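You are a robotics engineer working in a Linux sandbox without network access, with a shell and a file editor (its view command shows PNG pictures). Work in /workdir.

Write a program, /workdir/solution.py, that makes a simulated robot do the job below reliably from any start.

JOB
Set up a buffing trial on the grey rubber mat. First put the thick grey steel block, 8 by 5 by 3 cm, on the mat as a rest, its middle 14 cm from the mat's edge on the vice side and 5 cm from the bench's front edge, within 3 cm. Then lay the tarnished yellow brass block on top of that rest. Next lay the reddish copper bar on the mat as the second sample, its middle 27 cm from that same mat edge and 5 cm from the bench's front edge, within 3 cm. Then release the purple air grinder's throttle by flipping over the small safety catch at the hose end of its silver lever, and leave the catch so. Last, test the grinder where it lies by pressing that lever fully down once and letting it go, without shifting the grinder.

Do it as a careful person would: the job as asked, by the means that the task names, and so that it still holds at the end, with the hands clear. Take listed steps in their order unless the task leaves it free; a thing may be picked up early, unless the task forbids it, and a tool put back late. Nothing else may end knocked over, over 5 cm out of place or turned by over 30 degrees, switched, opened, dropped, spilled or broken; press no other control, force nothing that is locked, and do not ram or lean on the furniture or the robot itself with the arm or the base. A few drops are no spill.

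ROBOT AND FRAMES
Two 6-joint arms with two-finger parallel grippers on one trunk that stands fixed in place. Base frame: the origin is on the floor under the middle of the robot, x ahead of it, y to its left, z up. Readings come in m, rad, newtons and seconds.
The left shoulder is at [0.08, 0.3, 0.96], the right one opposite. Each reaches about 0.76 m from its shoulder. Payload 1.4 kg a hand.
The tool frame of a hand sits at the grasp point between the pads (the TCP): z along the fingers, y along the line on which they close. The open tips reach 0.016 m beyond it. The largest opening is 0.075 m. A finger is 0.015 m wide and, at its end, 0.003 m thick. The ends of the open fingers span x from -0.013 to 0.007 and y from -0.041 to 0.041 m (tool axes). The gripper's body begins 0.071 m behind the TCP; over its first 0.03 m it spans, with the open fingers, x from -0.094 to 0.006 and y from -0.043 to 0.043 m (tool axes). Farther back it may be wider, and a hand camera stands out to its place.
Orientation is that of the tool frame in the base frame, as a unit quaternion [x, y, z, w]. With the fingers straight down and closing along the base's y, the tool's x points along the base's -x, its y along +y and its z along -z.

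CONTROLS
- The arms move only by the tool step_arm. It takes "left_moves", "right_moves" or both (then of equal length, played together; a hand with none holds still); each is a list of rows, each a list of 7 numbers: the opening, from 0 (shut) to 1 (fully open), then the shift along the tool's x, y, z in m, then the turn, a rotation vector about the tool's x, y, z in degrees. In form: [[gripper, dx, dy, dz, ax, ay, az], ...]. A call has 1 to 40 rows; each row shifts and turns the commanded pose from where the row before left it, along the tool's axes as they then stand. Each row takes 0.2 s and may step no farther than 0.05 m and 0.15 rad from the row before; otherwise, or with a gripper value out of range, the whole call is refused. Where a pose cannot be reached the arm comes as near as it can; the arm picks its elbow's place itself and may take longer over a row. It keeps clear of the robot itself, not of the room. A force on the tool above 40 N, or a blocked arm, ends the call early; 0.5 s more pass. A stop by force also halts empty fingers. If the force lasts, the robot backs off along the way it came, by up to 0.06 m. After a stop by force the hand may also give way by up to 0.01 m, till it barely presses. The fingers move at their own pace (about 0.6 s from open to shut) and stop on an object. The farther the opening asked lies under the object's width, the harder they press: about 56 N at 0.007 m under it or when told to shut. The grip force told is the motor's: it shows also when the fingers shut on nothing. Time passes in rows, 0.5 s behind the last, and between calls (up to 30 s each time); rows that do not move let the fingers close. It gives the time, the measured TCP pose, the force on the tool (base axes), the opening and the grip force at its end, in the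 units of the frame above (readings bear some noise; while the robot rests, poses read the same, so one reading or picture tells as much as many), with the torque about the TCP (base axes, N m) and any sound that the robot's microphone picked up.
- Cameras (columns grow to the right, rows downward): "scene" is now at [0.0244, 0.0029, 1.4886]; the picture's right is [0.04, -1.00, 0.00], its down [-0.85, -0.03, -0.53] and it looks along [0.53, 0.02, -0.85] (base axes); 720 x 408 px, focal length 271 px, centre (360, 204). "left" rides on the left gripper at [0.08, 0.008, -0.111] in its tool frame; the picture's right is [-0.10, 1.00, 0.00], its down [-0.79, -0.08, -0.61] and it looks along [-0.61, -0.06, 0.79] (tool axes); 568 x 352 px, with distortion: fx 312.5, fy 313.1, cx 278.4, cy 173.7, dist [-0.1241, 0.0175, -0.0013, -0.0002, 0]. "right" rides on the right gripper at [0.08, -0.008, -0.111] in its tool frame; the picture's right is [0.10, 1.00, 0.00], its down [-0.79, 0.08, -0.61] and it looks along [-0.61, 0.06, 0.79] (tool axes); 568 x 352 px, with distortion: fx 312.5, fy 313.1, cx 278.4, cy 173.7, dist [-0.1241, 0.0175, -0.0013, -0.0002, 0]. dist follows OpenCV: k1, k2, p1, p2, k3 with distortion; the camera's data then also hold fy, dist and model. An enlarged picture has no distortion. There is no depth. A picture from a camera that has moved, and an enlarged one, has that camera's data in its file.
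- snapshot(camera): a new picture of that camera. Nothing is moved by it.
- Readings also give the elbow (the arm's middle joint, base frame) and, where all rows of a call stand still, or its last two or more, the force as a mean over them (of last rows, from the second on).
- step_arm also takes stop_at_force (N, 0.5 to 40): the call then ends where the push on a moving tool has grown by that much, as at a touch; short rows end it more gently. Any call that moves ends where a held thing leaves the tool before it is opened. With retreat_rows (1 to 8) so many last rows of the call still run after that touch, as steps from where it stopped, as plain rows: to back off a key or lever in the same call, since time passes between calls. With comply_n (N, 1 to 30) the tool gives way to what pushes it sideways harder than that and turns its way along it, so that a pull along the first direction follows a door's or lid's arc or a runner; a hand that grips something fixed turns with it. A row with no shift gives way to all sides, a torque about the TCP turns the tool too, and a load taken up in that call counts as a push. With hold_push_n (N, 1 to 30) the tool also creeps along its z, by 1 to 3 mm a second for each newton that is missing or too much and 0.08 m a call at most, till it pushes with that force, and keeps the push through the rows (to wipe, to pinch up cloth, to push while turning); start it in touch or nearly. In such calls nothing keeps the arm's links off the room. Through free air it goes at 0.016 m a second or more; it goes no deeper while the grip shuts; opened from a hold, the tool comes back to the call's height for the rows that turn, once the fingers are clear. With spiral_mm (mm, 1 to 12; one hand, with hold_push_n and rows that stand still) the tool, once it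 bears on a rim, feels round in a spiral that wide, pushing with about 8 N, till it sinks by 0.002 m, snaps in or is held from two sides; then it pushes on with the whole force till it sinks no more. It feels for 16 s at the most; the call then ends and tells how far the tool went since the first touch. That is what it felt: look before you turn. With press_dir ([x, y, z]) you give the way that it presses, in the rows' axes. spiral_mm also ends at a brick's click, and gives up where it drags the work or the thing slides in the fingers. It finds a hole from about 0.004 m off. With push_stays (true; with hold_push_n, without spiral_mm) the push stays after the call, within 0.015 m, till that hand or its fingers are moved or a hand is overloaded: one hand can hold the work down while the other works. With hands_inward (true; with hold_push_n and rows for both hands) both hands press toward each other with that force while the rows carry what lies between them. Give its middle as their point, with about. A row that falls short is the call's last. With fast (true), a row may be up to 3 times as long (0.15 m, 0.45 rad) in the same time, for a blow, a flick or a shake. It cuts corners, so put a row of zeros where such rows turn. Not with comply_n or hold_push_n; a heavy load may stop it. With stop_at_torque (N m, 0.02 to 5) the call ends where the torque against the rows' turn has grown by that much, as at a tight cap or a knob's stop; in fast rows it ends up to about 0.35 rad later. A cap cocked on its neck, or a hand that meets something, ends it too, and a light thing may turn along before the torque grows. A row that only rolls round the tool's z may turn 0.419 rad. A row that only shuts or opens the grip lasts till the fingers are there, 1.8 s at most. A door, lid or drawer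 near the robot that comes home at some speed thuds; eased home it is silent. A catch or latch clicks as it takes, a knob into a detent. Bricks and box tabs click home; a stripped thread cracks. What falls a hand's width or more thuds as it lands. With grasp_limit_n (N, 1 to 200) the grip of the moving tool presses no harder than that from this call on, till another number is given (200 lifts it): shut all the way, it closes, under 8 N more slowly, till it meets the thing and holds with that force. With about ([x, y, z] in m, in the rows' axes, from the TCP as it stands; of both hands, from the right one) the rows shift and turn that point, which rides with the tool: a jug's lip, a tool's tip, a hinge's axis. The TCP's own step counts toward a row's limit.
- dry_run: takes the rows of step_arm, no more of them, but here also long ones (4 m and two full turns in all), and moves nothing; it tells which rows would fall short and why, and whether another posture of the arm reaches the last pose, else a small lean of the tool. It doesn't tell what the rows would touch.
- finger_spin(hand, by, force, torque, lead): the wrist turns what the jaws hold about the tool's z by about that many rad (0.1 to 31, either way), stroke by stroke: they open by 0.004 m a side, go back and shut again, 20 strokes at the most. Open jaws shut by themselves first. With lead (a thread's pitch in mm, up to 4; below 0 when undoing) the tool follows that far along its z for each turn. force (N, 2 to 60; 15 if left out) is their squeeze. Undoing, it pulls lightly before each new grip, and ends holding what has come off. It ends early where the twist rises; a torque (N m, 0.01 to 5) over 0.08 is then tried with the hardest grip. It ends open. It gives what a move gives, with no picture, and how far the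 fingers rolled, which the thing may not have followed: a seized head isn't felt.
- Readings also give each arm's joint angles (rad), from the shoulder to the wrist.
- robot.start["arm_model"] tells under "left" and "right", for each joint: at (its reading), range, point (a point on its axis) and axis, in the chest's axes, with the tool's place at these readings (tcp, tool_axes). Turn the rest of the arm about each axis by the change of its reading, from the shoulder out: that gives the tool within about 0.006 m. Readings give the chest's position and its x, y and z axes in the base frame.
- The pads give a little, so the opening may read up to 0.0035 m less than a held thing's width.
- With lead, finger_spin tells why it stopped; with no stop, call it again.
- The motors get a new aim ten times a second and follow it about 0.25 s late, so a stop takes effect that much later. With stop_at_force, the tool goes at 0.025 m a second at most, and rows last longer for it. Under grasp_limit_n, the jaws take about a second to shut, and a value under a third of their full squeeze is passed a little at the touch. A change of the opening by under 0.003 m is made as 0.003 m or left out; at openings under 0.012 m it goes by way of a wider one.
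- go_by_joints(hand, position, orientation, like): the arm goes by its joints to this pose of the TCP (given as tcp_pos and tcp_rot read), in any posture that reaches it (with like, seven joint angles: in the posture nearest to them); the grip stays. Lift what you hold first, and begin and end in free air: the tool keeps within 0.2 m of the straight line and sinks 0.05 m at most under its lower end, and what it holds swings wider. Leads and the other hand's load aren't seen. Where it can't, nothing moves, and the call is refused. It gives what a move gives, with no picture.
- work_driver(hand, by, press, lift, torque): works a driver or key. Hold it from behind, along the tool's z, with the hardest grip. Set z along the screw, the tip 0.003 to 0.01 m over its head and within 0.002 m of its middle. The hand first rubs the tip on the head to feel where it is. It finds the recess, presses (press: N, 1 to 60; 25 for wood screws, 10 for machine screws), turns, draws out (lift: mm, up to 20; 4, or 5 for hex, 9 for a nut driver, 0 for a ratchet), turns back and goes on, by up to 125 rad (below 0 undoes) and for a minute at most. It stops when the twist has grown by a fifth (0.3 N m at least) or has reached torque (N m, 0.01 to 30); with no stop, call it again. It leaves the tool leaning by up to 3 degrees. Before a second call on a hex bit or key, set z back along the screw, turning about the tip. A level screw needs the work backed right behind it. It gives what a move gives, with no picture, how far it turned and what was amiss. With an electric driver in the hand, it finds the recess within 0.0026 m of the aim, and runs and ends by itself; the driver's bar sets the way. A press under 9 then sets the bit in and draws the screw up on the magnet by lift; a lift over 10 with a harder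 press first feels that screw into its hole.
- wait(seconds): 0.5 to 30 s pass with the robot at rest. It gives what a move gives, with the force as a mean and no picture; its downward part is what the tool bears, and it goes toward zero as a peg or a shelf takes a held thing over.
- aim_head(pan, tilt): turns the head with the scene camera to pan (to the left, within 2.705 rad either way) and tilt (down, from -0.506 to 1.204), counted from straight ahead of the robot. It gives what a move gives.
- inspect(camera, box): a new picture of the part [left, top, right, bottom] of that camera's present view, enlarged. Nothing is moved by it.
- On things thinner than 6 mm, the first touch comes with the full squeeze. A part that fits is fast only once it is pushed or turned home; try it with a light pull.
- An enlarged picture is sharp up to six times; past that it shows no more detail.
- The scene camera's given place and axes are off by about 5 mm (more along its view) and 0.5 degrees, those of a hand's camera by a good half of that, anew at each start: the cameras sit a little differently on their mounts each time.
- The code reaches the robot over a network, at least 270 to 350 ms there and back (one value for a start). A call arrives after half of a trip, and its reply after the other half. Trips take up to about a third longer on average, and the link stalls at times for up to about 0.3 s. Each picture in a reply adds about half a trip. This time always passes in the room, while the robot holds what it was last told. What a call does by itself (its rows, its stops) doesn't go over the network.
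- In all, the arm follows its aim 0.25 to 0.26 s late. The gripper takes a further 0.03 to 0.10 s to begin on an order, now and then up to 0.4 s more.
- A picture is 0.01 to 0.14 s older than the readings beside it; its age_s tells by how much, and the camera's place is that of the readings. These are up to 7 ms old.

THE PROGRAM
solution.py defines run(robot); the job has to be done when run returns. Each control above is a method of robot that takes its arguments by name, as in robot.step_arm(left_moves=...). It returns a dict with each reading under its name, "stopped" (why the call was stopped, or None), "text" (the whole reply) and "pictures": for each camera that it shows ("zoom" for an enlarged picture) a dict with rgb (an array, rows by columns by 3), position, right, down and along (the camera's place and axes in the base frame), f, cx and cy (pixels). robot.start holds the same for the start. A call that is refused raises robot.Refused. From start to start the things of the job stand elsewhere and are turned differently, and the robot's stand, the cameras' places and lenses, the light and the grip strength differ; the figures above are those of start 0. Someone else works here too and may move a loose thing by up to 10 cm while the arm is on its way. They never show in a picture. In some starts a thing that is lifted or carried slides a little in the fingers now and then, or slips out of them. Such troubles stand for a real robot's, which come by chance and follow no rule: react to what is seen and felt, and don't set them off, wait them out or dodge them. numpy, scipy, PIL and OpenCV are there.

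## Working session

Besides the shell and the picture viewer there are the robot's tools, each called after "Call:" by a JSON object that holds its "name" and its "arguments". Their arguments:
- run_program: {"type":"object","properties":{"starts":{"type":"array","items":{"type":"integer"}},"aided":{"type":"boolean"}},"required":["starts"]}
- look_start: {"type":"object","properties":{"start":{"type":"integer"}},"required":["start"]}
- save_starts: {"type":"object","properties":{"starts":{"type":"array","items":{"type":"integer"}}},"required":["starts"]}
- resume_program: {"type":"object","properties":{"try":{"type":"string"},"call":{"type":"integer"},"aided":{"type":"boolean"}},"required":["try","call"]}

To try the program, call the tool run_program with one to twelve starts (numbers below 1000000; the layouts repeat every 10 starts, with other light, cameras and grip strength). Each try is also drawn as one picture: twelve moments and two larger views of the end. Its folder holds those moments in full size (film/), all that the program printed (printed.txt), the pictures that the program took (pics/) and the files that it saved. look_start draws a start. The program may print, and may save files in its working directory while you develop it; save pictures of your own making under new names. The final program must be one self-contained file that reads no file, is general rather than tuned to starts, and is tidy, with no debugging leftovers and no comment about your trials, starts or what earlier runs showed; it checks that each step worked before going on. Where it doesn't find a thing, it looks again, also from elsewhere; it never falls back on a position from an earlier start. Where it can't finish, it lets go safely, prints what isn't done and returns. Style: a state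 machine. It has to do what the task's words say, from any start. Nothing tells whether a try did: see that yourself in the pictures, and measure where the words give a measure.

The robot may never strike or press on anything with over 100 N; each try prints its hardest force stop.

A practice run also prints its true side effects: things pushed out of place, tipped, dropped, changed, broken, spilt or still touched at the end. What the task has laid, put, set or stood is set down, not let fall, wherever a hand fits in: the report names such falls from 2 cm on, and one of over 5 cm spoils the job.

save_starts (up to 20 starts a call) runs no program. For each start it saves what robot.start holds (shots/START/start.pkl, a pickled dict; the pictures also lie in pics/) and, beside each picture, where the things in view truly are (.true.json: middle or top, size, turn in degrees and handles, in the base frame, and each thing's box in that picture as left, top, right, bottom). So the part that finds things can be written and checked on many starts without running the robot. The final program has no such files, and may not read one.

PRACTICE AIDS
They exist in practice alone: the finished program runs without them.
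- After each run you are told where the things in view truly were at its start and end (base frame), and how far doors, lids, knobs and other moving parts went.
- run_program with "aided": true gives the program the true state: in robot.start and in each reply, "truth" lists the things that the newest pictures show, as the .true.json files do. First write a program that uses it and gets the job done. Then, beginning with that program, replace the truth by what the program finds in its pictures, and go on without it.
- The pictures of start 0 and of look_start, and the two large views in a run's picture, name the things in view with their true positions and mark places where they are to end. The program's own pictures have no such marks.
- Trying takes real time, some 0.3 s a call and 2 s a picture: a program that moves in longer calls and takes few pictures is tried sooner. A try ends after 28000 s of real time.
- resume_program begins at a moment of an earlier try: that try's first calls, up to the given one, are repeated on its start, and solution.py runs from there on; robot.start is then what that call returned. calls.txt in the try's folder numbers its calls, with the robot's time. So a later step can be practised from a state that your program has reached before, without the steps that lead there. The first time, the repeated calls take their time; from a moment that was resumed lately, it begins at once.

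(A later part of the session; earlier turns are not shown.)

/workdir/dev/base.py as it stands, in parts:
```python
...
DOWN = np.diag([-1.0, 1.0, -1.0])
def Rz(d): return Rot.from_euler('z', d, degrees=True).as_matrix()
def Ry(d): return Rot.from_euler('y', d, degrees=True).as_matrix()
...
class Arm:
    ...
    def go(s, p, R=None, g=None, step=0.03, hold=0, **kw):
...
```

Call:
{"name": "run_program", "arguments": {"starts": [0], "aided": true}}

```text
start 0: the program ran to its end; ended at 21 s after 20 calls; force stops 0; side effects: none; picture: runs/003_start0/film.png
truly, at the start (base frame, m): rough steel block middle [0.453, 0.228, 0.895], turned -55.0 degrees; rubber bench mat top [0.475, -0.16, 0.888], turned -90.0 degrees; tarnished brass block middle [0.605, 0.217, 0.89], turned 121.0 degrees; tarnished copper bar middle [0.508, 0.307, 0.888], turned 0.0 degrees; throttle lever middle [0.551, 0.001, 0.942], turned to -0.0 degrees (shut 0.0, open 10.0); vice handle middle [0.274, 0.438, 0.933], turned to -39.4 degrees (shut 0.0, open 360.0); vice jaw middle [0.368, 0.438, 0.955], slid to -0.0004 (shut -0.036, open 0.07); vice tommy bar middle [0.271, 0.48, 0.882], slid to -0.0 (shut 0.0, open 0.132); air hose coupler middle [0.53, -0.097, 0.908], turned -12.0 degrees; fine buffing disc middle [0.585, 0.157, 0.909], turned -12.0 degrees; grinder spindle middle [0.581, 0.136, 0.909], turned to 0.0 degrees (shut 0.0, open 360.0); coupler locking sleeve middle [0.534, -0.076, 0.908], slid to -0.0 (shut 0.0, open 0.005); rubber bench mat middle [0.631, -0.244, 0.884], turned -91.0 degrees; lamp power switch middle [0.379, 0.0, 0.767], turned to 14.0 degrees (shut -14.0, open 14.0); air die grinder middle [0.552, 0.007, 0.912], turned -12.0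 degrees; stainless rag can middle [0.7, 0.34, 0.971], turned -90.0 degrees
truly, at the end (base frame, m): rough steel block middle [0.453, 0.228, 0.895], turned -55.0 degrees; rubber bench mat top [0.475, -0.16, 0.888], turned -90.0 degrees; tarnished brass block middle [0.605, 0.217, 0.89], turned 121.0 degrees; tarnished copper bar middle [0.508, 0.307, 0.888], turned 0.0 degrees; throttle lever middle [0.551, 0.001, 0.942], turned to -0.0 degrees (shut 0.0, open 10.0); vice handle middle [0.274, 0.438, 0.933], turned to -39.4 degrees (shut 0.0, open 360.0); vice jaw middle [0.368, 0.438, 0.955], slid to -0.0004 (shut -0.036, open 0.07); air hose coupler middle [0.53, -0.097, 0.908], turned -12.0 degrees; coupler locking sleeve middle [0.534, -0.076, 0.908], slid to -0.0 (shut 0.0, open 0.005); vice tommy bar middle [0.271, 0.48, 0.882], slid to -0.0 (shut 0.0, open 0.132); rubber bench mat middle [0.631, -0.244, 0.884], turned -91.0 degrees; lamp power switch middle [0.379, 0.0, 0.767], turned to 14.0 degrees (shut -14.0, open 14.0); air die grinder middle [0.552, 0.007, 0.912], turned -12.0 degrees; broad file middle [0.735, -0.357, 0.896], turned -88.0 degrees; fine buffing disc middle [0.585, 0.157, 0.909], turned -12.0 degrees; grinder spindle middle [0.581, 0.136, 0.909], turned to 0.0 degrees (shut 0.0, open 360.0)
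truly, parts that move: throttle lever turns from 0 (shut) to 10 (open) degrees: -0 at the start, -0 to -0 on the way, -0 at the end; vice handle turns from 0 (shut) to 360 (open) degrees: -39.4 at the start, -39.4 to -39.4 on the way, -39.4 at the end; vice jaw slides from -36 (shut) to 70 (open) mm: -0.4 at the start, -0.4 to -0.4 on the way, -0.4 at the end; vice tommy bar slides from 0 (shut) to 132 (open) mm: -0 at the start, -0 to -0 on the way, -0 at the end; grinder spindle turns from 0 (shut) to 360 (open) degrees: 0 at the start, 0 to 0 on the way, 0 at the end; coupler locking sleeve slides from 0 (shut) to 5 (open) mm: -0 at the start, -0 to -0 on the way, -0 at the end; lamp power switch turns from -14 (shut) to 14 (open) degrees: 14 at the start, 14 to 14 on the way, 14 at the end; throttle safety catch turns from 0 (shut) to 65 (open) degrees: -0 at the start, -0 to -0 on the way, -0 at the end
'truth': [{'name': 'rough steel block', 'centre': [0.453, 0.228, 0.895], 'size': [0.08, 0.05, 0.03], 'yaw': -55.0, 'tilt': 0, 'foot_top_z': [0.88, 0.91]}, {'name': 'rubber bench mat', 'top': [0.475, -0.16, 0.888], 'size': [0.44, 0.12], 'yaw': -90.0}, {'name': 'tarnished brass block', 'centre': [0.605, 0.217, 0.89], 'size': [0.06, 0.03, 0.02], 'yaw': 121.0, 'tilt': 0, 'foot_top_z': [0.88, 0.9]}, {'name': 'tarnished copper bar', 'centre': [0.508, 0.307, 0.888], 'size': [0.09, 0.025, 0.016], 'yaw': 0.0, 'tilt': 0, 'foot_top_z': [0.88, 0.896]}, {'name': 'throttle lever', 'centre': [0.551, 0.001, 0.942], 'moves': 'turns', 'axis': [-0.98, 0.21, 0.0], 'pivot': [0.541, -0.046, 0.933], 'now': -0.0, 'shut_open': [0.0, 10.0]}, {'name': 'vice handle', 'centre': [0.274, 0.438, 0.933], 'handles': [[0.271, 0.511, 0.844]], 'moves': 'turns', 'axis': [-1.0, 0.0, 0.0], 'pivot': [0.271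, 0.438, 0.933], 'now': -39.4, 'shut_open': [0.0, 360.0]}, {'name': 'vice jaw', 'centre': [0.368, 0.438, 0.955], 'moves': 'slides', 'axis': [-1.0, 0.0, 0.0], 'now': -0.0004, 'shut_open': [-0.036, 0.07]}, {'name': 'air hose coupler', 'centre': [0.53, -0.097, 0.908], 'size': [0.022, 0.019, 0.064], 'yaw': -12.0, 'tilt': 90, 'foot_top_z': [0.898, 0.917]}, {'name': 'coupler locking sleeve', 'centre': [0.534, -0.076, 0.908], 'moves': 'slides', 'axis': [-0.21, -0.98, 0.0], 'now': -0.0, 'shut_open': [0.0, 0.005]}, {'name': 'vice tommy bar', 'centre': [0.271, 0.48, 0.882], 'moves': 'slides', 'axis': [0.0, -0.63, 0.77], 'now': -0.0, 'shut_open': [0.0, 0.132]}, {'name': 'rubber bench mat', 'centre': [0.631, -0.244, 0.884], 'size': [0.712, 0.465, 0.008], 'yaw': -91.0, 'tilt': 0, 'foot_top_z': [0.88, 0.888]}, {'name': 'lamp power switch', 'centre': [0.379, 0.0, 0.767], 'moves': 'turns', 'axis': [0.0, -1.0, 0.0], 'pivot': [0.384, 0.0, 0.768], 'now': 14.0, 'shut_open': [-14.0, 14.0]}, {'name': 'air die grinder', 'centre': [0.552, 0.007, 0.912], 'size': [0.041, 0.049, 0.185], 'yaw': -12.0, 'tilt': 90, 'foot_top_z': [0.887, 0.937]}, {'name': 'broad file', 'centre': [0.735, -0.357, 0.896], 'size': [0.309, 0.033, 0.025], 'yaw': -88.0, 'tilt': 2, 'foot_top_z': [0.879, 0.914]}, {'name': 'fine buffing disc', 'centre': [0.585, 0.157, 0.909], 'size': [0.05, 0.05, 0.011], 'yaw': -12.0, 'tilt': 90, 'foot_top_z': [0.884, 0.934]}, {'name': 'grinder spindle', 'centre': [0.581, 0.136, 0.909], 'moves': 'turns', 'axis': [0.21, 0.98, 0.0], 'pivot': [0.572, 0.097, 0.909], 'now': 0.0, 'shut_open': [0.0, 360.0]}], 'pictures': {}}
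```

```bash
cd /workdir/runs/003_start0; ls . pics film; cut -c1-700 printed.txt | head -90; cat calls.txt | cut -c1-150
```

```text
.:
calls.txt
film
film.png
pics
printed.txt
solution.py

film:
00_0s.png
01_0s.png
02_6s.png
03_6s.png
04_11s.png
05_11s.png
06_16s.png
07_16s.png
08_20s.png
09_20s.png
10_21s.png
11_21s.png

pics:
000_left.json
000_left.png
000_right.json
000_right.png
000_scene.json
000_scene.png
009_scene.json
009_scene.png
010_zoom.json
010_zoom.png
011_zoom.json
011_zoom.png
012_zoom.json
012_zoom.png
016_right.json
016_right.png
017_zoom.json
017_zoom.png
019_right.json
019_right.png
020_zoom.json
020_zoom.png
021_scene.json
021_scene.png
['stopped', 'text', 'clock', 'left_tcp_pos', 'left_tcp_rot', 'left_ft_force', 'left_ft_torque', 'left_width', 'left_finger_force', 'left_joint angles', 'left_elbow', 'right_tcp_pos', 'right_tcp_rot', 'right_ft_force', 'right_ft_torque', 'right_width', 'right_finger_force', 'right_joint angles', 'right_elbow', 'chest position', 'chest axes', 'head pan, tilt', 'truth', 'pictures', 'arm_model']
['Refused', 'start']
left cmd [0.2766 0.2998 0.8852] err [-0.3  1.1  0. ] rot [ 0.    0.34 -0.11] F [4.6, -1.3, -0.7] w 0.075 None t 1.1
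clock: 1.1
left_tcp_pos: [0.2763, 0.3009, 0.8852]
left_tcp_rot: [0.001, 1.0, 0.0, -0.003]
left_ft_force: [4.6, -1.3, -0.7]
left_ft_torque: [0.01, 0.03, 0.06]
left_width: 0.075
left_finger_force: 0.0
left_joint angles: [-0.003, 0.035, 0.0, 2.178, 0.934, 1.571, -0.005]
left_elbow: [0.0891, 0.2998, 1.224]
right_tcp_pos: [0.307, -0.3028, 0.8847]
right_tcp_rot: [0.0, 1.0, -0.003, 0.004]
right_ft_force: [-0.2, -0.3, 0.6]
right_ft_torque: [0.0, -0.04, 0.02]
right_width: 0.075
right_finger_force: 0.2
right_joint angles: [-0.005, 0.136, 0.0, 2.065, 0.932, 1.578, -0.005]
right_elbow: [0.1161, -0.2999, 1.2221]
left joints allow a turn about the tool's z of: [2.094, -2.094]
chest position: [0.0001, 0.0001, 0.96]
chest axes: [[1.0, 0.0, 0.0], [0.0, 1.0, 0.0], [0.0, 0.0, 1.0]]
head pan, tilt: [0.04, 1.018]
['stopped', 'text', 'clock', 'left_tcp_pos', 'left_tcp_rot', 'left_ft_force', 'left_ft_torque', 'left_width', 'left_finger_force', 'left_joint angles', 'left_elbow', 'right_tcp_pos', 'right_tcp_rot', 'right_ft_force', 'right_ft_torque', 'right_width', 'right_finger_force', 'right_joint angles', 'right_elbow', "left joints allow a turn about the tool's z of", 'chest position', 'chest axes', 'head pan, tilt', 'truth', 'pictures'] []
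left cmd [0.2766 0.2998 1.0852] err [ -0.7  -0.1 -51.4] rot [ 0.   -0.34 -0.11] F [-4.1, -0.6, -2.2] w 0.075 None t 3.2
left cmd [0.2766 0.2998 1.0852] err [ -0.7  -0.1 -51.4] rot [ 0.   -0.34 -0.11] F [-3.7, 0.5, -2.9] w 0.075 None t 4.3
left cmd [0.2766 0.2998 1.0852] err [ -0.6  -0.1 -51.4] rot [ 0.   -0.34 -0.11] F [-2.6, 0.0, -1.9] w 0.075 None t 5.9
right cmd [ 0.307  -0.3026  1.0347] err [-2.  -1.  -1.9] rot [-0.11 -0.34 -0.11] F [-5.0, 0.3, -4.0] w 0.075 None t 7.8
left cmd [0.25 0.5  1.1 ] err [  24.3 -171.2  -65.8] rot [ 0.23 -0.34 -0.11] F [2.0, 0.0, 0.9] w 0.075 None t 9.1
clock: 10.8
left_tcp_pos: [0.2743, 0.3288, 1.0342]
left_tcp_rot: [0.0, 1.0, 0.002, 0.003]
left_ft_force: [1.4, -1.0, 1.3]
left_ft_torque: [0.0, 0.0, 0.04]
left_width: 0.075
left_finger_force: 0.0
left_joint angles: [-0.11, -0.033, 0.0, 1.641, 1.527, 1.573, -0.11]
left_elbow: [0.071, 0.3012, 1.224]
right_tcp_pos: [0.3052, -0.3038, 1.0329]
right_tcp_rot: [0.001, 1.0, -0.001, 0.004]
right_ft_force: [-2.7, 0.9, -2.3]
right_ft_torque: [-0.02, -0.04, 0.0]
right_width: 0.075
right_finger_force: 0.0
right_joint angles: [-0.012, 0.077, 0.0, 1.532, 1.524, 1.573, -0.01]
right_elbow: [0.0999, -0.3002, 1.2229]
chest position: [0.0001, 0.0001, 0.96]
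chest axes: [[1.0, 0.0, 0.0], [0.0, 1.0, 0.0], [0.0, 0.0, 1.0]]
head pan, tilt: [0.099, 0.85] []
taken
6.00 times; it has an f, cx and cy of its own {'position': array([0.0341, 0.008 , 1.5013]), 'right': array([ 0.0994, -0.995 ,  0.    ]), 'down': array([-0.7472, -0.0747, -0.6604]), 'along': array([ 0.6572,  0.0657, -0.7509]), 'f': 1627.2, 'cx': 240.0, 'cy': 210.0, 'age_s': 0.039, 'rgb': (408, 720, 3)}
4.00 times; it has an f, cx and cy of its own {'position': array([0.0341, 0.008 , 1.5013]), 'right': array([ 0.0994, -0.995 ,  0.    ]), 'down': array([-0.7472, -0.0747, -0.6604]), 'along': array([ 0.6572,  0.0657, -0.7509]), 'f': 1084.8, 'cx': 668.0, 'cy': 188.0, 'age_s': 0.047, 'rgb': (408, 720, 3)}
4.00 times; it has an f, cx and cy of its own {'position': array([0.0341, 0.008 , 1.5013]), 'right': array([ 0.0994, -0.995 ,  0.    ]), 'down': array([-0.7472, -0.0747, -0.6604]), 'along': array([ 0.6572,  0.0657, -0.7509]), 'f': 1084.8, 'cx': 904.0, 'cy': 204.0, 'age_s': 0.032, 'rgb': (408, 720, 3)}
right cmd [ 0.45 -0.1   1.02] err [-124.2 -174.6   11.5] rot [ 0.   -0.57  0.11] F [-3.6, -0.8, -2.6] w 0.075 None t 14.5
right cmd [ 0.53 -0.02  0.99] err [-125.3 -176.3   12.8] rot [ 0.34 -1.15  0.  ] F [-10.7, -3.1, -4.2] w 0.075 None t 16.1
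[{'name': 'rough steel block', 'centre': [0.453, 0.228, 0.895], 'size': [0.08, 0.05, 0.03], 'yaw': -55.0, 'tilt': 0, 'foot_top_z': [0.88, 0.91]}, {'name': 'rubber bench mat', 'top': [0.475, -0.16, 0.888], 'size': [0.44, 0.12], 'yaw': -90.0}, {'name': 'tarnished brass block', 'centre': [0.605, 0.217, 0.89], 'size': [0.06, 0.03, 0.02], 'yaw': 121.0, 'tilt': 0, 'foot_top_z': [0.88, 0.9]}, {'name': 'tarnished copper bar', 'centre': [0.508, 0.307, 0.888], 'size': [0.09, 0.025, 0.016], 'yaw': 0.0, 'tilt': 0, 'foot_top_z': [0.88, 0.896]}, {'name': 'throttle lever', 'centre': [0.551, 0.001, 0.942], 'moves': 'turns', 'axis': [-0.98, 0.21, 0.0], 'pivot': [0.541, -0.046, 0.933], 'now': -0.0, 'shut_open
{'position': array([ 0.3209, -0.2041,  1.1121]), 'right': array([-0.0996,  0.995 ,  0.0062]), 'down': array([0.7742, 0.0736, 0.6286]), 'along': array([ 0.625 ,  0.0674, -0.7777]), 'f': 600.5, 'cx': 276.2, 'cy': 170.4, 'age_s': 0.044, 'rgb': (351, 568, 3)}
right cmd [ 0.5  -0.03  0.97] err [-121.1 -171.9    9.8] rot [0.22 0.2  0.06] F [5.0, 2.0, 2.0] w 0.075 None t 19.0
{'stopped': None, 'text': 'every row is in reach', 'every row is in reach': '', 'truth': [{'name': 'rough steel block', 'centre': [0.453, 0.228, 0.895], 'size': [0.08, 0.05, 0.03], 'yaw': -55.0, 'tilt': 0, 'foot_top_z': [0.88, 0.91]}, {'name': 'rubber bench mat', 'top': [0.475, -0.16, 0.888], 'size': [0.44, 0.12], 'yaw': -90.0}, {'name': 'tarnished brass block', 'centre': [0.605, 0.217, 0.89], 'size': [0.06, 0.03, 0.02], 'yaw': 121.0, 'tilt': 0, 'foot_top_z': [0.88, 0.9]}, {'name': 'tarnished copper bar', 'centre': [0.508, 0.307, 0.888], 'size': [0.09, 0.025, 0.016], 'yaw': 0.0, 'tilt': 0, 'foot_top_z': [0.88, 0.896]}, {'name': 'throttle lever', 'centre': [0.551, 0.001, 0.942], 'moves': 'tur
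1 1.1 s step_arm
2 3.2 s step_arm
3 4.3 s step_arm
4 5.9 s step_arm
5 7.8 s step_arm
6 9.1 s step_arm
7 10.8 s aim_head
8 11.1 s snapshot
9 11.6 s inspect
10 12.2 s inspect
11 12.9 s inspect
12 14.5 s step_arm
13 16.1 s step_arm
14 16.5 s snapshot
15 17.0 s inspect
16 19.0 s step_arm
17 19.3 s snapshot
18 20.0 s inspect
19 20.5 s snapshot
20 21.0 s dry_run
```

```bash
cd /workdir; cat > dev/mont.py <<'EOF'
import sys
from PIL import Image
out=sys.argv[1]; cols=int(sys.argv[2]); fs=sys.argv[3:]
ims=[Image.open(f).convert('RGB') for f in fs]
w=max(i.width for i in ims); h=max(i.height for i in ims)
M=Image.new('RGB',(w*cols,h*((len(ims)+cols-1)//cols)))
for k,i in enumerate(ims): M.paste(i,((k%cols)*w,(k//cols)*h))
M.save(out)
EOF
cd runs/003_start0/pics; python3 /workdir/dev/mont.py /tmp/a.png 2 010_zoom.png 011_zoom.png 012_zoom.png 021_scene.png
```

```text
(no output)
```

View /tmp/a.png

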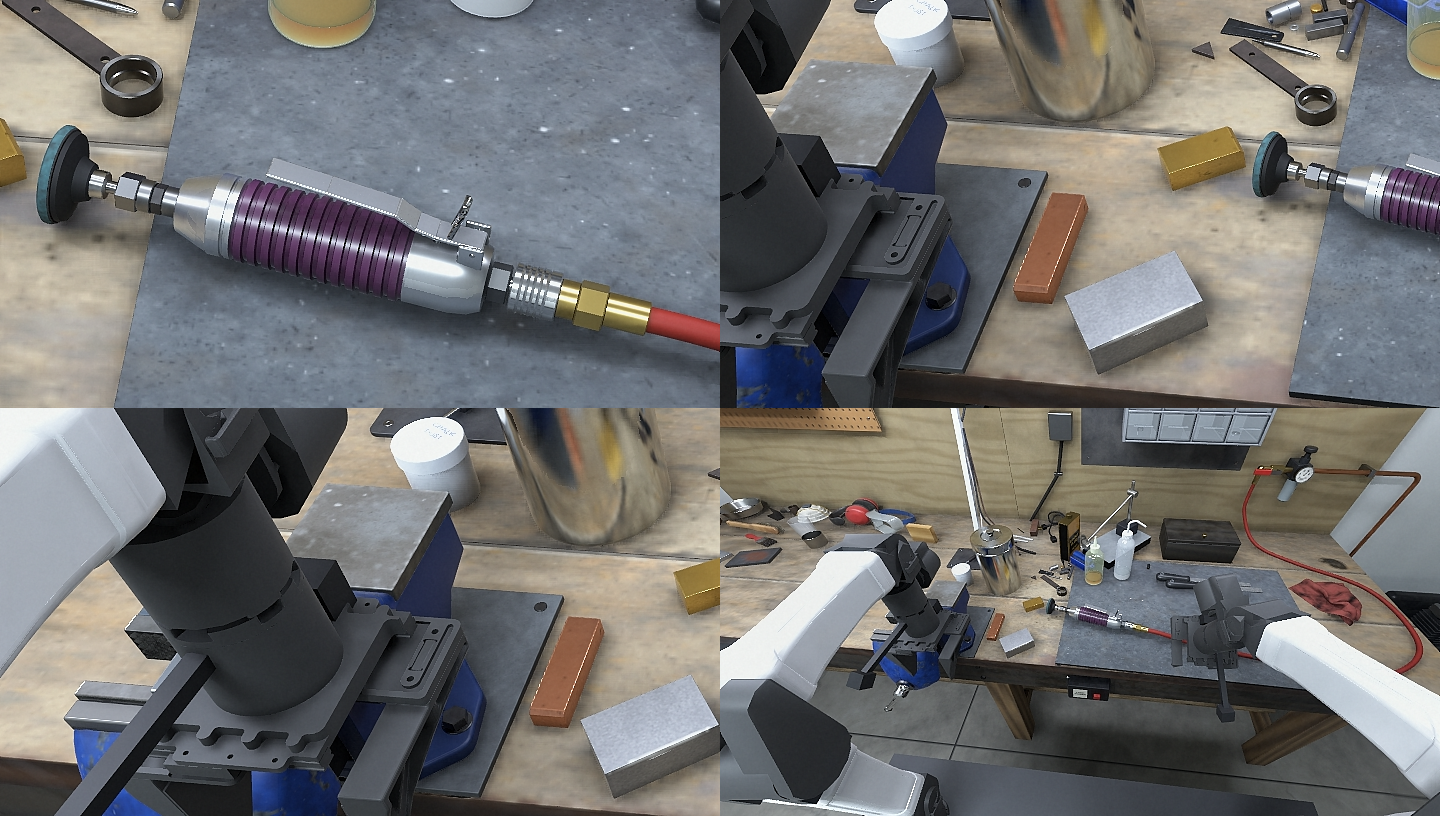

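```bash
cd /workdir; cat > dev/kin.py <<'EOF'
class Chain:
    def __init__(s, model, chest):
        keep = [0,1,3,4,5,6]
        s.at = np.array(model['at'])[keep]; s.lim = np.array(model['range'])[keep]
        s.pt = np.array(model['point'])[keep] + chest
        s.ax = np.array(model['axis'])[keep]; s.ax /= np.linalg.norm(s.ax,axis=1)[:,None]
        s.tcp = np.array(model['tcp']) + chest
        s.axes = Rot.from_matrix(np.array(model['tool_axes']).T).as_matrix()
    def fk(s, q):
        R = np.eye(3); t = np.zeros(3); pts=[]; axs=[]
        for d,p,a in zip(q-s.at, s.pt, s.ax):
            pts.append(R@p+t); axs.append(R@a)
            Q = cv2.Rodrigues(a*d)[0]
            t = t + R@(p-Q@p); R = R@Q
        return R@s.tcp+t, R@s.axes, np.array(pts), np.array(axs)
    def ik(s, p, R, q):
        q = np.array(q,float)
        for _ in range(40):
            P,Q,pts,axs = s.fk(q)
            e = np.r_[p-P, 0.2*cv2.Rodrigues(R@Q.T)[0].ravel()]
            if np.linalg.norm(e)<1e-4: break
            J = np.vstack([np.cross(axs,P-pts).T, 0.2*axs.T])
            dq = np.linalg.solve(J.T@J+1e-5*np.eye(6), J.T@e)
            q = q + dq*min(1,0.4/np.abs(dq).max())
        margin = np.minimum(q-s.lim[:,0], s.lim[:,1]-q).min() if np.linalg.norm(e)<1e-3 else -9
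        return q, margin
EOF
cat dev/base.py dev/kin.py > /tmp/t.py; cat >> /tmp/t.py <<'EOF'
s=pickle.load(open('shots/0/start.pkl','rb'))
C=Chain(s['arm_model']['left'],np.array([0,0,0.96]))
print(C.fk(np.array([-0.11, -0.033, 1.641, 1.527, 1.573, -0.11]))[:2])
for y in [0.3,0.0,-0.2]:
  for pitch in [0,-15,-30]:
    print('y',y,'pitch',pitch)
    for x in [0.3,0.4,0.5,0.6,0.65,0.7]:
        az=np.degrees(np.arctan2(y-0.3,x-0.06))
        zs=[z for z in np.arange(0.86,1.4,0.01) if C.ik(np.array([x,y,z]),Ry(pitch)@DOWN,C.at)[1]>0.02]
        print('  x',x, (round(min(zs),2),round(max(zs),2)) if zs else None,end='')
    print()
EOF
python3 /tmp/t.py
```

```text
(array([0.2743, 0.3289, 1.0342]), array([[-1.    , -0.    ,  0.0064],
       [ 0.    ,  1.    ,  0.0029],
       [-0.0064,  0.0029, -1.    ]]))
y 0.3 pitch 0
  x 0.3 (np.float64(0.86), np.float64(1.02))  x 0.4 (np.float64(0.86), np.float64(1.0))  x 0.5 (np.float64(0.86), np.float64(0.91))  x 0.6 None  x 0.65 None  x 0.7 None
y 0.3 pitch -15
  x 0.3 (np.float64(0.86), np.float64(1.08))  x 0.4 (np.float64(0.86), np.float64(1.07))  x 0.5 (np.float64(0.86), np.float64(1.02))  x 0.6 None  x 0.65 None  x 0.7 None
y 0.3 pitch -30
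  x 0.3 (np.float64(0.86), np.float64(1.15))  x 0.4 (np.float64(0.86), np.float64(1.15))  x 0.5 (np.float64(0.86), np.float64(1.11))  x 0.6 (np.float64(0.86), np.float64(1.0))  x 0.65 (np.float64(0.86), np.float64(0.9))  x 0.7 None
y 0.0 pitch 0
  x 0.3 (np.float64(0.86), np.float64(0.98))  x 0.4 (np.float64(0.86), np.float64(0.91))  x 0.5 None  x 0.6 None  x 0.65 None  x 0.7 None
y 0.0 pitch -15
  x 0.3 (np.float64(0.86), np.float64(1.03))  x 0.4 (np.float64(0.86), np.float64(0.99))  x 0.5 (np.float64(0.86), np.float64(0.86))  x 0.6 None  x 0.65 None  x 0.7 None
y 0.0 pitch -30
  x 0.3 (np.float64(0.86), np.float64(1.08))  x 0.4 (np.float64(0.86), np.float64(1.07))  x 0.5 (np.float64(0.86), np.float64(0.99))  x 0.6 None  x 0.65 None  x 0.7 None
y -0.2 pitch 0
  x 0.3 None  x 0.4 None  x 0.5 None  x 0.6 None  x 0.65 None  x 0.7 None
y -0.2 pitch -15
  x 0.3 None  x 0.4 None  x 0.5 None  x 0.6 None  x 0.65 None  x 0.7 None
y -0.2 pitch -30
  x 0.3 None  x 0.4 None  x 0.5 None  x 0.6 None  x 0.65 None  x 0.7 None
```

```bash
cd /workdir; cat dev/base.py dev/kin.py > solution.py; cat >> solution.py <<'EOF'
def proj(pic, P):
    d = np.array(P)-pic['position']
    return np.array([pic['cx']+pic['f']*(d@pic['right'])/(d@pic['along']), pic['cy']+pic['f']*(d@pic['down'])/(d@pic['along'])])
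LOG=[]
def keep(tag, r):
    LOG.append((tag, r))
def zoom(robot, pic, P, h, tag):
    u,v = proj(pic,P)
    r = robot.inspect(camera='scene', box=[int(u-h),int(v-h*0.567),int(u+h),int(v+h*0.567)]); keep(tag,r)
def run(robot):
    L, R = Arm(robot,'left'), Arm(robot,'right')
    keep('start', robot.start)
    L.go([0.25,0.3,0.95], DOWN); L.go([0.2,0.5,1.02], Rz(50)@DOWN)
    R.go([0.3,-0.3,1.0], Ry(-15)@DOWN)
    for i in range(6): R.go(R.p+[0,0,0.001])
    for i in range(6): R.go(R.p+[0,0.001,0])
    r = robot.aim_head(pan=0.0, tilt=0.95)
    pic = robot.snapshot(camera='scene')['pictures']['scene']
    a = np.array(pic['along'])
    # side view of the gripper
    P=np.array([0.32,0.04,1.12])
    R.go([0.36,-0.1,1.08], Rz(40)@Ry(-40)@DOWN)
    for name,Rm in [('A',Rz(90)@Ry(-90)@DOWN),('B',Ry(-60)@Rz(90)@Ry(-90)@DOWN),('C',Ry(60)@Rz(90)@Ry(-90)@DOWN)]:
        C=Chain(robot.start['arm_model']['right'],np.array([0,0,0.96]))
        q,m=C.ik(P,Rm,C.at); print(name,q,m)
        if m<0.02: continue
        R.go(P,Rm,g=1); zoom(robot,pic,P-0.08*Rm[:,2],110,name+'open'); keep(name+'hand',robot.snapshot(camera='right'))
        R.go(P,Rm,g=0,hold=4); zoom(robot,pic,P-0.08*Rm[:,2],110,name+'shut'); keep(name+'hands',robot.snapshot(camera='right'))
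    pickle.dump(LOG, open('log.pkl','wb'))
EOF
```

```text
(no output)
```

Call:
{"name": "run_program", "arguments": {"starts": [0]}}

```text
start 0: the program ran to its end; ended at 47 s after 36 calls; force stops 1, the hardest at 49 N; side effects: vice jaw is still touched; picture: runs/004_start0/film.png
truly, at the start (base frame, m): rough steel block middle [0.453, 0.228, 0.895], turned -55.0 degrees; rubber bench mat top [0.475, -0.16, 0.888], turned -90.0 degrees; tarnished brass block middle [0.605, 0.217, 0.89], turned 121.0 degrees; tarnished copper bar middle [0.508, 0.307, 0.888], turned 0.0 degrees; throttle lever middle [0.551, 0.001, 0.942], turned to -0.0 degrees (shut 0.0, open 10.0); vice handle middle [0.274, 0.438, 0.933], turned to -39.4 degrees (shut 0.0, open 360.0); vice jaw middle [0.368, 0.438, 0.955], slid to -0.0004 (shut -0.036, open 0.07); vice tommy bar middle [0.271, 0.48, 0.882], slid to -0.0 (shut 0.0, open 0.132); air hose coupler middle [0.53, -0.097, 0.908], turned -12.0 degrees; fine buffing disc middle [0.585, 0.157, 0.909], turned -12.0 degrees; grinder spindle middle [0.581, 0.136, 0.909], turned to 0.0 degrees (shut 0.0, open 360.0); coupler locking sleeve middle [0.534, -0.076, 0.908], slid to -0.0 (shut 0.0, open 0.005); rubber bench mat middle [0.631, -0.244, 0.884], turned -91.0 degrees; lamp power switch middle [0.379, 0.0, 0.767], turned to 14.0 degrees (shut -14.0, open 14.0); air die grinder middle [0.552, 0.007, 0.912], turned -12.0 degrees; stainless rag can middle [0.7, 0.34, 0.971], turned -90.0 degrees
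truly, at the end (base frame, m): rough steel block middle [0.453, 0.228, 0.895], turned -55.0 degrees; rubber bench mat top [0.475, -0.16, 0.888], turned -90.0 degrees; tarnished brass block middle [0.605, 0.217, 0.89], turned 121.0 degrees; tarnished copper bar middle [0.508, 0.307, 0.888], turned 0.0 degrees; throttle lever middle [0.551, 0.001, 0.942], turned to -0.0 degrees (shut 0.0, open 10.0); vice handle middle [0.274, 0.438, 0.933], turned to -37.6 degrees (shut 0.0, open 360.0); vice jaw middle [0.368, 0.438, 0.955], slid to -0.0004 (shut -0.036, open 0.07); aluminium workpiece middle [0.38, 0.435, 1.023], turned -90.0 degrees; vice tommy bar middle [0.271, 0.478, 0.88], slid to -0.0 (shut 0.0, open 0.132); air die grinder middle [0.552, 0.007, 0.912], turned -12.0 degrees; grinder spindle middle [0.581, 0.136, 0.909], turned to 0.0 degrees (shut 0.0, open 360.0); lamp power switch middle [0.379, 0.0, 0.767], turned to 14.0 degrees (shut -14.0, open 14.0); fine buffing disc middle [0.585, 0.157, 0.909], turned -12.0 degrees; steel bushing middle [0.675, 0.138, 0.888], turned -90.0 degrees; oil bottle nozzle cap middle [0.743, 0.038, 1.03], turned -90.0 degrees
truly, parts that move: throttle lever turns from 0 (shut) to 10 (open) degrees: -0 at the start, -0 to -0 on the way, -0 at the end; vice handle turns from 0 (shut) to 360 (open) degrees: -39.4 at the start, -39.4 to -37.6 on the way, -37.6 at the end; vice jaw slides from -36 (shut) to 70 (open) mm: -0.4 at the start, -0.4 to -0.4 on the way, -0.4 at the end; vice tommy bar slides from 0 (shut) to 132 (open) mm: -0 at the start, -0 to -0 on the way, -0 at the end; grinder spindle turns from 0 (shut) to 360 (open) degrees: 0 at the start, 0 to 0 on the way, 0 at the end; coupler locking sleeve slides from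 0 (shut) to 5 (open) mm: -0 at the start, -0 to -0 on the way, -0 at the end; lamp power switch turns from -14 (shut) to 14 (open) degrees: 14 at the start, 14 to 14 on the way, 14 at the end; throttle safety catch turns from 0 (shut) to 65 (open) degrees: -0 at the start, -0 to -0 on the way, -0 at the end
-0.3  1. ] err [ 0.1 -2.4 -2.2] rot [-0.44  0.52 -0.17] F [-2.6, 0.2, -3.4] w 0.075 None t 4.7
right cmd [ 0.3   -0.3    1.001] err [-0.3 -1.7 -2.9] rot [-0.34  0.64 -0.04] F [-2.6, -0.2, -3.3] w 0.075 None t 5.9
right cmd [ 0.3   -0.3    1.002] err [-0.1 -1.6 -3.6] rot [-0.34  0.64 -0.04] F [-0.4, -0.8, -3.0] w 0.075 None t 6.9
right cmd [ 0.3   -0.3    1.003] err [-0.5 -0.9 -3.7] rot [-0.34  0.64 -0.04] F [0.2, 0.1, -2.2] w 0.075 None t 8.0
right cmd [ 0.3   -0.3    1.004] err [-0.5 -0.7 -2.5] rot [-0.34  0.64 -0.04] F [0.5, -0.9, -1.4] w 0.075 None t 9.1
right cmd [ 0.3   -0.3    1.005] err [-0.5 -0.7 -3.4] rot [-0.34  0.64 -0.04] F [0.4, -0.9, -2.4] w 0.075 None t 10.4
right cmd [ 0.3   -0.3    1.006] err [-0.7 -0.9 -3.1] rot [-0.34  0.64 -0.04] F [0.3, -0.6, -3.3] w 0.075 None t 11.5
right cmd [ 0.3   -0.299  1.006] err [ 0.1 -0.9 -2.6] rot [-0.34  0.41 -0.04] F [-0.7, -0.7, -1.7] w 0.075 None t 12.7
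right cmd [ 0.3   -0.298  1.006] err [ 0.1 -0.5 -2.4] rot [-0.23  0.41 -0.03] F [-0.1, -0.9, -1.6] w 0.075 None t 13.8
right cmd [ 0.3   -0.297  1.006] err [ 0.3 -0.4 -2.3] rot [-0.23  0.41 -0.03] F [-0.4, -1.0, -0.9] w 0.075 None t 14.9
right cmd [ 0.3   -0.296  1.006] err [ 0.3 -1.1 -2.3] rot [-0.23  0.41 -0.03] F [0.6, -1.4, 0.9] w 0.075 None t 15.9
right cmd [ 0.3   -0.295  1.006] err [ 0.  -0.4 -2.1] rot [-0.13  0.41  0.1 ] F [0.3, -0.3, -0.7] w 0.075 None t 17.1
right cmd [ 0.3   -0.294  1.006] err [ 0.1 -0.6 -2.4] rot [-0.13  0.41  0.1 ] F [-0.2, 0.0, -0.6] w 0.075 None t 18.1
right cmd [ 0.36 -0.1   1.08] err [-1.  -3.  -3.6] rot [-0.43  0.2  -0.43] F [-3.2, -2.4, -3.2] w 0.075 None t 22.6
A [ 0.5891 -0.1011  2.1469 -0.4752  0.5891 -0.0001] 0.5541829114380838
right cmd [0.32 0.04 1.12] err [ 1.6 -1.6  3.6] rot [ 0.4  -0.63 -0.4 ] F [1.7, 0.0, 2.6] w 0.075 None t 25.8
right cmd [0.32 0.04 1.12] err [ 1.4 -1.5  3.3] rot [ 0.34 -0.46 -0.34] F [-0.6, -0.7, 0.8] w 0.0 None t 29.2
B [ 0.6642 -0.2001  2.3199 -0.5492  0.6642 -1.0474] 0.6293160176174625
right cmd [0.32 0.04 1.12] err [ 1.8  0.8 -1.1] rot [-0.35  0.49  0.26] F [3.9, 1.8, 1.0] w 0.075 None t 33.0
right cmd [0.32 0.04 1.12] err [ 1.2  0.3 -1.5] rot [-0.26  0.25 -0.02] F [1.4, 0.9, 0.8] w 0.0 None t 36.5
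C [ 0.5279  0.0466  2.0941 -0.5701  0.5279  1.047 ] 0.4929543423491486
right cmd [0.32 0.04 1.12] err [-2.   0.  -0.1] rot [-0.33 -0.08 -0.01] F [-2.5, -0.6, 0.6] w 0.0748 None t 42.1
right cmd [0.32 0.04 1.12] err [-1.5  0.6  2.3] rot [ 0.33 -0.43  0.01] F [-0.4, -0.2, 1.3] w 0.0 None t 45.4
```

```bash
cd /workdir/runs/004_start0; ls . pics | tr '\n' ' '; head -3 printed.txt; python3 - <<'EOF'
import pickle
from PIL import Image
L=pickle.load(open('log.pkl','rb'))
d=dict(L)
M=Image.new('RGB',(1440,1224))
for i,k in enumerate(['Aopen','Ashut','Bopen','Bshut','Copen','Cshut']):
    M.paste(Image.fromarray(d[k]['pictures']['zoom']['rgb']),((i%2)*720,(i//2)*408))
M.save('/tmp/a.png')
M=Image.new('RGB',(1136,352))
for i,k in enumerate(['Ahand','Ahands']):
    M.paste(Image.fromarray(d[k]['pictures']['right']['rgb']),((i%2)*568,0))
M.save('/tmp/b.png')
EOF
```

```text
.: calls.txt film film.png log.pkl pics printed.txt solution.py  pics: 000_left.json 000_left.png 000_right.json 000_right.png 000_scene.json 000_scene.png 020_scene.json 020_scene.png 024_zoom.json 024_zoom.png 025_right.json 025_right.png 027_zoom.json 027_zoom.png 028_right.json 028_right.png 031_zoom.json 031_zoom.png 032_right.json 032_right.png 034_zoom.json 034_zoom.png 035_right.json 035_right.png 038_zoom.json 038_zoom.png 039_right.json 039_right.png 041_zoom.json 041_zoom.png 042_right.json 042_right.png left cmd [0.25 0.3  0.95] err [ 0.2 -0.3 -2.4] rot [ 0.    0.34 -0.34] F [-1.5, -1.5, -2.1] w 0.075 None t 1.3
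left cmd [0.2  0.5  1.02] err [  47.  -204.5  -45.7] rot [-20.56 -12.21 -49.07] F [-0.8, -2.1, -2.5] w 0.0719 stopped in row 5 (left hand): the force on the tool passed its limit at 49 N (the readings are from after the stop); the commanded pose is now the measured one t 3.1
right cmd [ 0.3 -0.3  1. ] err [ 0.1 -2.4 -2.2] rot [-0.44  0.52 -0.17] F [-2.6, 0.2, -3.4] w 0.075 None t 4.7
```

View /tmp/a.png

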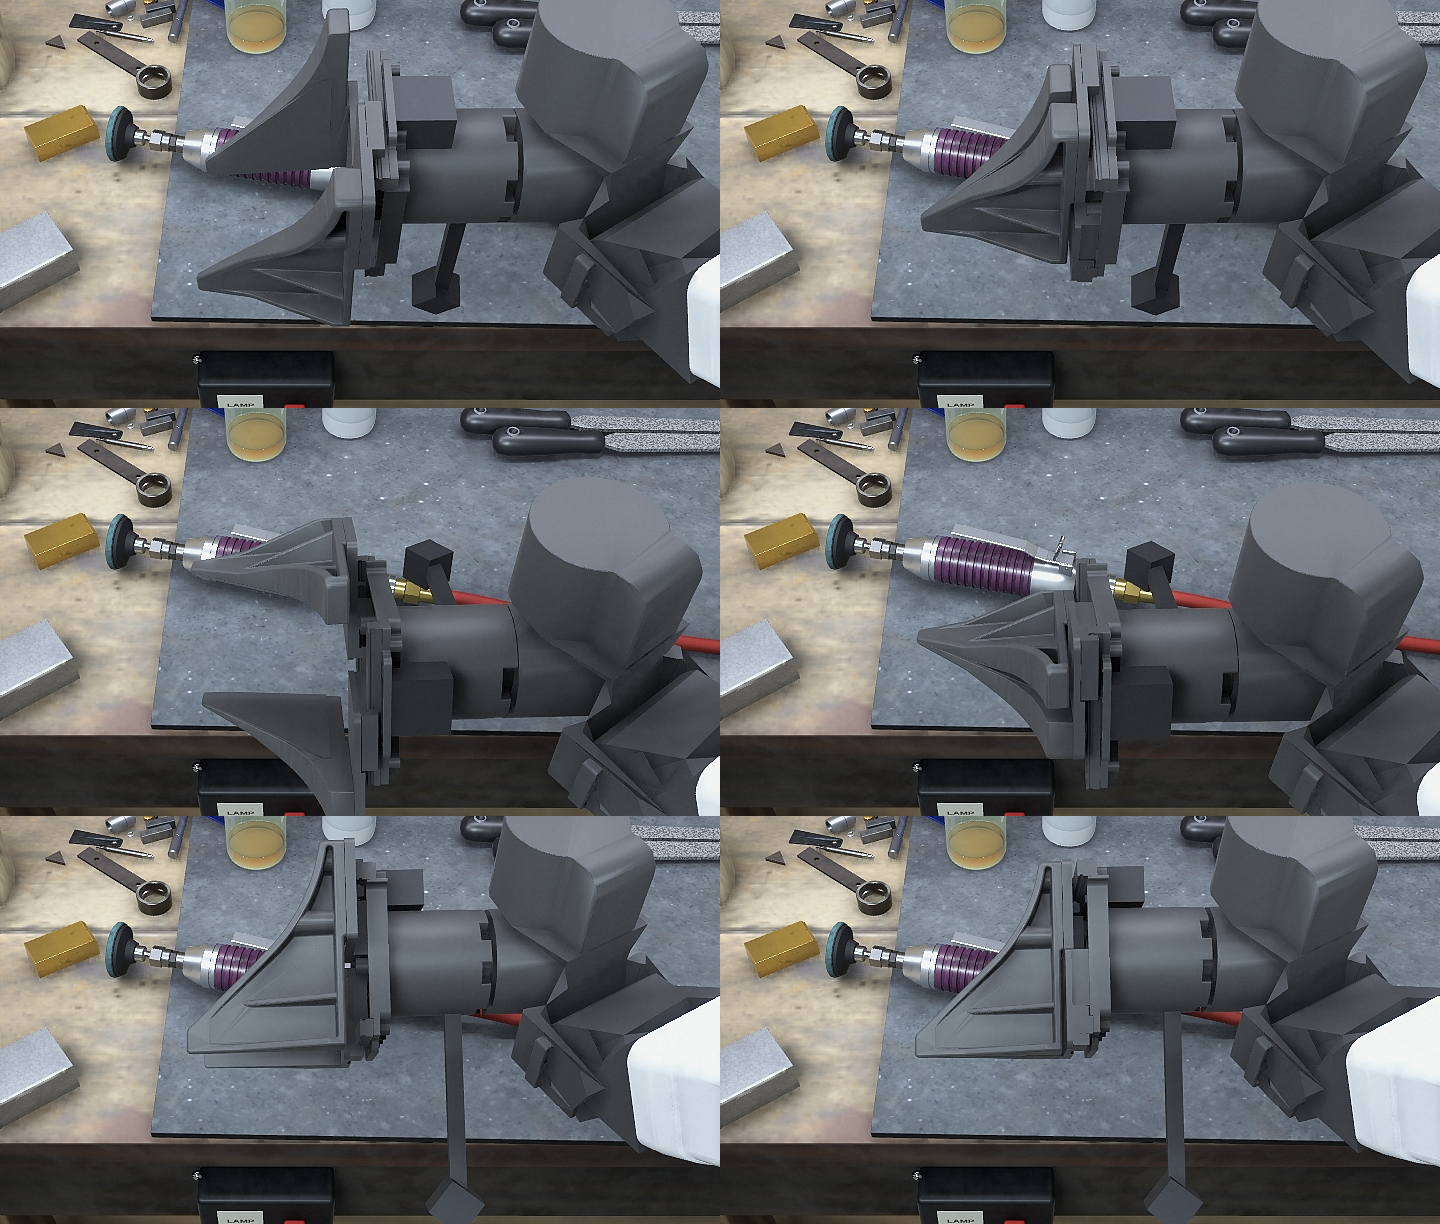

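View /tmp/b.png

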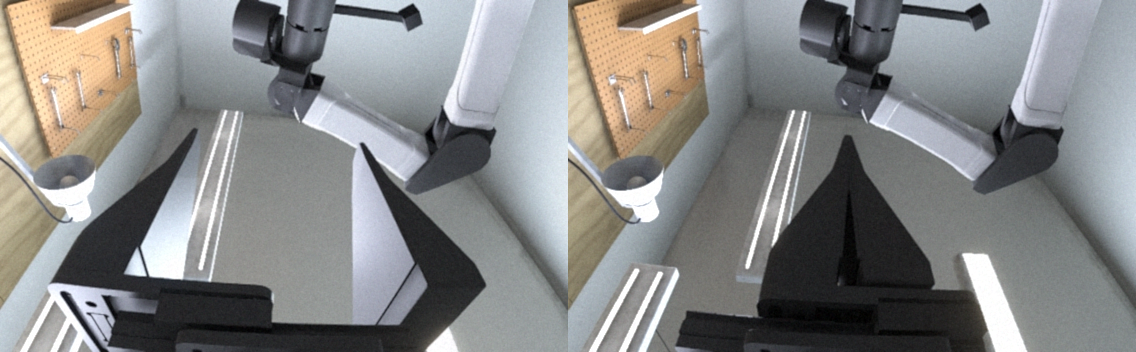

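```bash
cd /workdir/runs/004_start0; cat /workdir/dev/base.py > /tmp/t.py; cat >> /tmp/t.py <<'EOF'
from PIL import Image
d=dict(pickle.load(open('log.pkl','rb')))
def back(key,uv,axis,val):
    r=d[key]; pic=r['pictures']['zoom']
    P=np.array(r['right_tcp_pos']); R=Rot.from_quat(r['right_tcp_rot']).as_matrix()
    ray=pic['along']+pic['right']*(uv[0]-pic['cx'])/pic['f']+pic['down']*(uv[1]-pic['cy'])/pic['f']
    o=R.T@(pic['position']-P); v=R.T@ray
    t=(val-o[axis])/v[axis]
    return ((o+t*v)*1000).round(1)
r=d['Cshut'];pic=r['pictures']['zoom'];P=np.array(r['right_tcp_pos']); R=Rot.from_quat(r['right_tcp_rot']).as_matrix()
print('cam in tool C',R.T@(pic['position']-P))
r=d['Bshut'];pic=r['pictures']['zoom'];P=np.array(r['right_tcp_pos']); R=Rot.from_quat(r['right_tcp_rot']).as_matrix()
print('cam in tool B',R.T@(pic['position']-P))
for n,uv in dict(tip1=(915-720,1055-816),tip2=(920-720,1035-816),c1=(960-720,1000-816),c2=(1000-720,955-816),c3=(1030-720,900-816),c4=(1040-720,865-816),base=(1062-720,1058-816),cam=(1183-720,1200-816),camA=(1155-720,1200-816),camB=(1212-720,1200-816),camC=(1183-720,1178-816),stalk=(1172-720,1015-816),cyl1=(1150-720,908-816),cyl2=(1150-720,1012-816),box=(1143-720,868-816),plate=(1110-720,880-816),plate2=(1110-720,1045-816)).items():
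    print(n,back('Cshut',uv,1,0.0))
for n,uv in dict(tip=(918-720,637-408),a=(990-720,610-408),b=(1040-720,592-408),c=(1075-720,560-408),d=(1105-720,560-408),cam=(1150-720,560-408)).items():
    print('B',n,back('Bshut',uv,0,0.0))
for n,uv in dict(tip=(188,570-408),b=(325,518-408),c=(355,518-408),tip2=(203,700-408)).items():
    print('Bo',n,back('Bopen',uv,0,0.0))
ims=[]
for key in ['Bopen','Bshut']:
    im=d[key]['pictures']['zoom']['rgb'][:,150:550]
    ims.append(cv2.resize(im,None,fx=1.8,fy=1.8,interpolation=cv2.INTER_CUBIC))
Image.fromarray(np.hstack(ims)).save('/tmp/a.png')
EOF
python3 /tmp/t.py
```

```text
Traceback (most recent call last):
  File "/tmp/t.py", line 42, in <module>
    r=d['Cshut'];pic=r['pictures']['zoom'];P=np.array(r['right_tcp_pos']); R=Rot.from_quat(r['right_tcp_rot']).as_matrix()
                                                      ~^^^^^^^^^^^^^^^^^
KeyError: 'right_tcp_pos'
```

```bash
cd /workdir/runs/004_start0; python3 - <<'EOF'
s=open('/tmp/t.py').read()
s=s.replace("def back(","""for k in list(d):
    if k[0] in 'ABC':
        d[k]['right_tcp_pos']=[0.32,0.04,1.12]
        d[k]['right_tcp_rot']=Rot.from_matrix(Ry({'A':0,'B':-60,'C':60}[k[0]])@Rz(90)@Ry(-90)@DOWN).as_quat()
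print(list(d['Ahand']))
def back(""",1)
exec(s)
EOF
```

```text
['stopped', 'text', 'taken', 'pictures', 'right_tcp_pos', 'right_tcp_rot']
cam in tool C [ 0.0653  0.4691 -0.0401]
cam in tool B [-0.4389 -0.178  -0.0401]
tip1 [17.4  0.   9.5]
tip2 [6.7 0.  6.9]
c1 [-12.2   0.  -14.3]
c2 [-36.7   0.  -35.7]
c3 [-67.   0. -52.]
c4 [-86.5   0.  -57.5]
base [ 19.1   0.  -68.8]
cam [  93.9    0.  -131.7]
camA [  93.9    0.  -117.1]
camB [  93.9    0.  -146.9]
camC [  82.5    0.  -132. ]
stalk [  -4.     0.  -127.8]
cyl1 [ -62.5    0.  -117. ]
cyl2 [  -5.6    0.  -116.1]
box [ -84.8    0.  -113.5]
plate [-78.1   0.  -95.5]
plate2 [ 12.1   0.  -94.4]
B tip [ 0.  13.1  8.6]
B a [  0.   -2.6 -30.4]
B b [  0.  -12.8 -57. ]
B c [  0.  -30.6 -74.9]
B d [  0.  -30.6 -90.5]
B cam [   0.   -30.6 -114. ]
Bo tip [  0.  -25.1  12.2]
Bo b [  0.  -53.1 -58.9]
Bo c [  0.  -53.1 -74.2]
Bo tip2 [ 0.  51.5  7.4]
```

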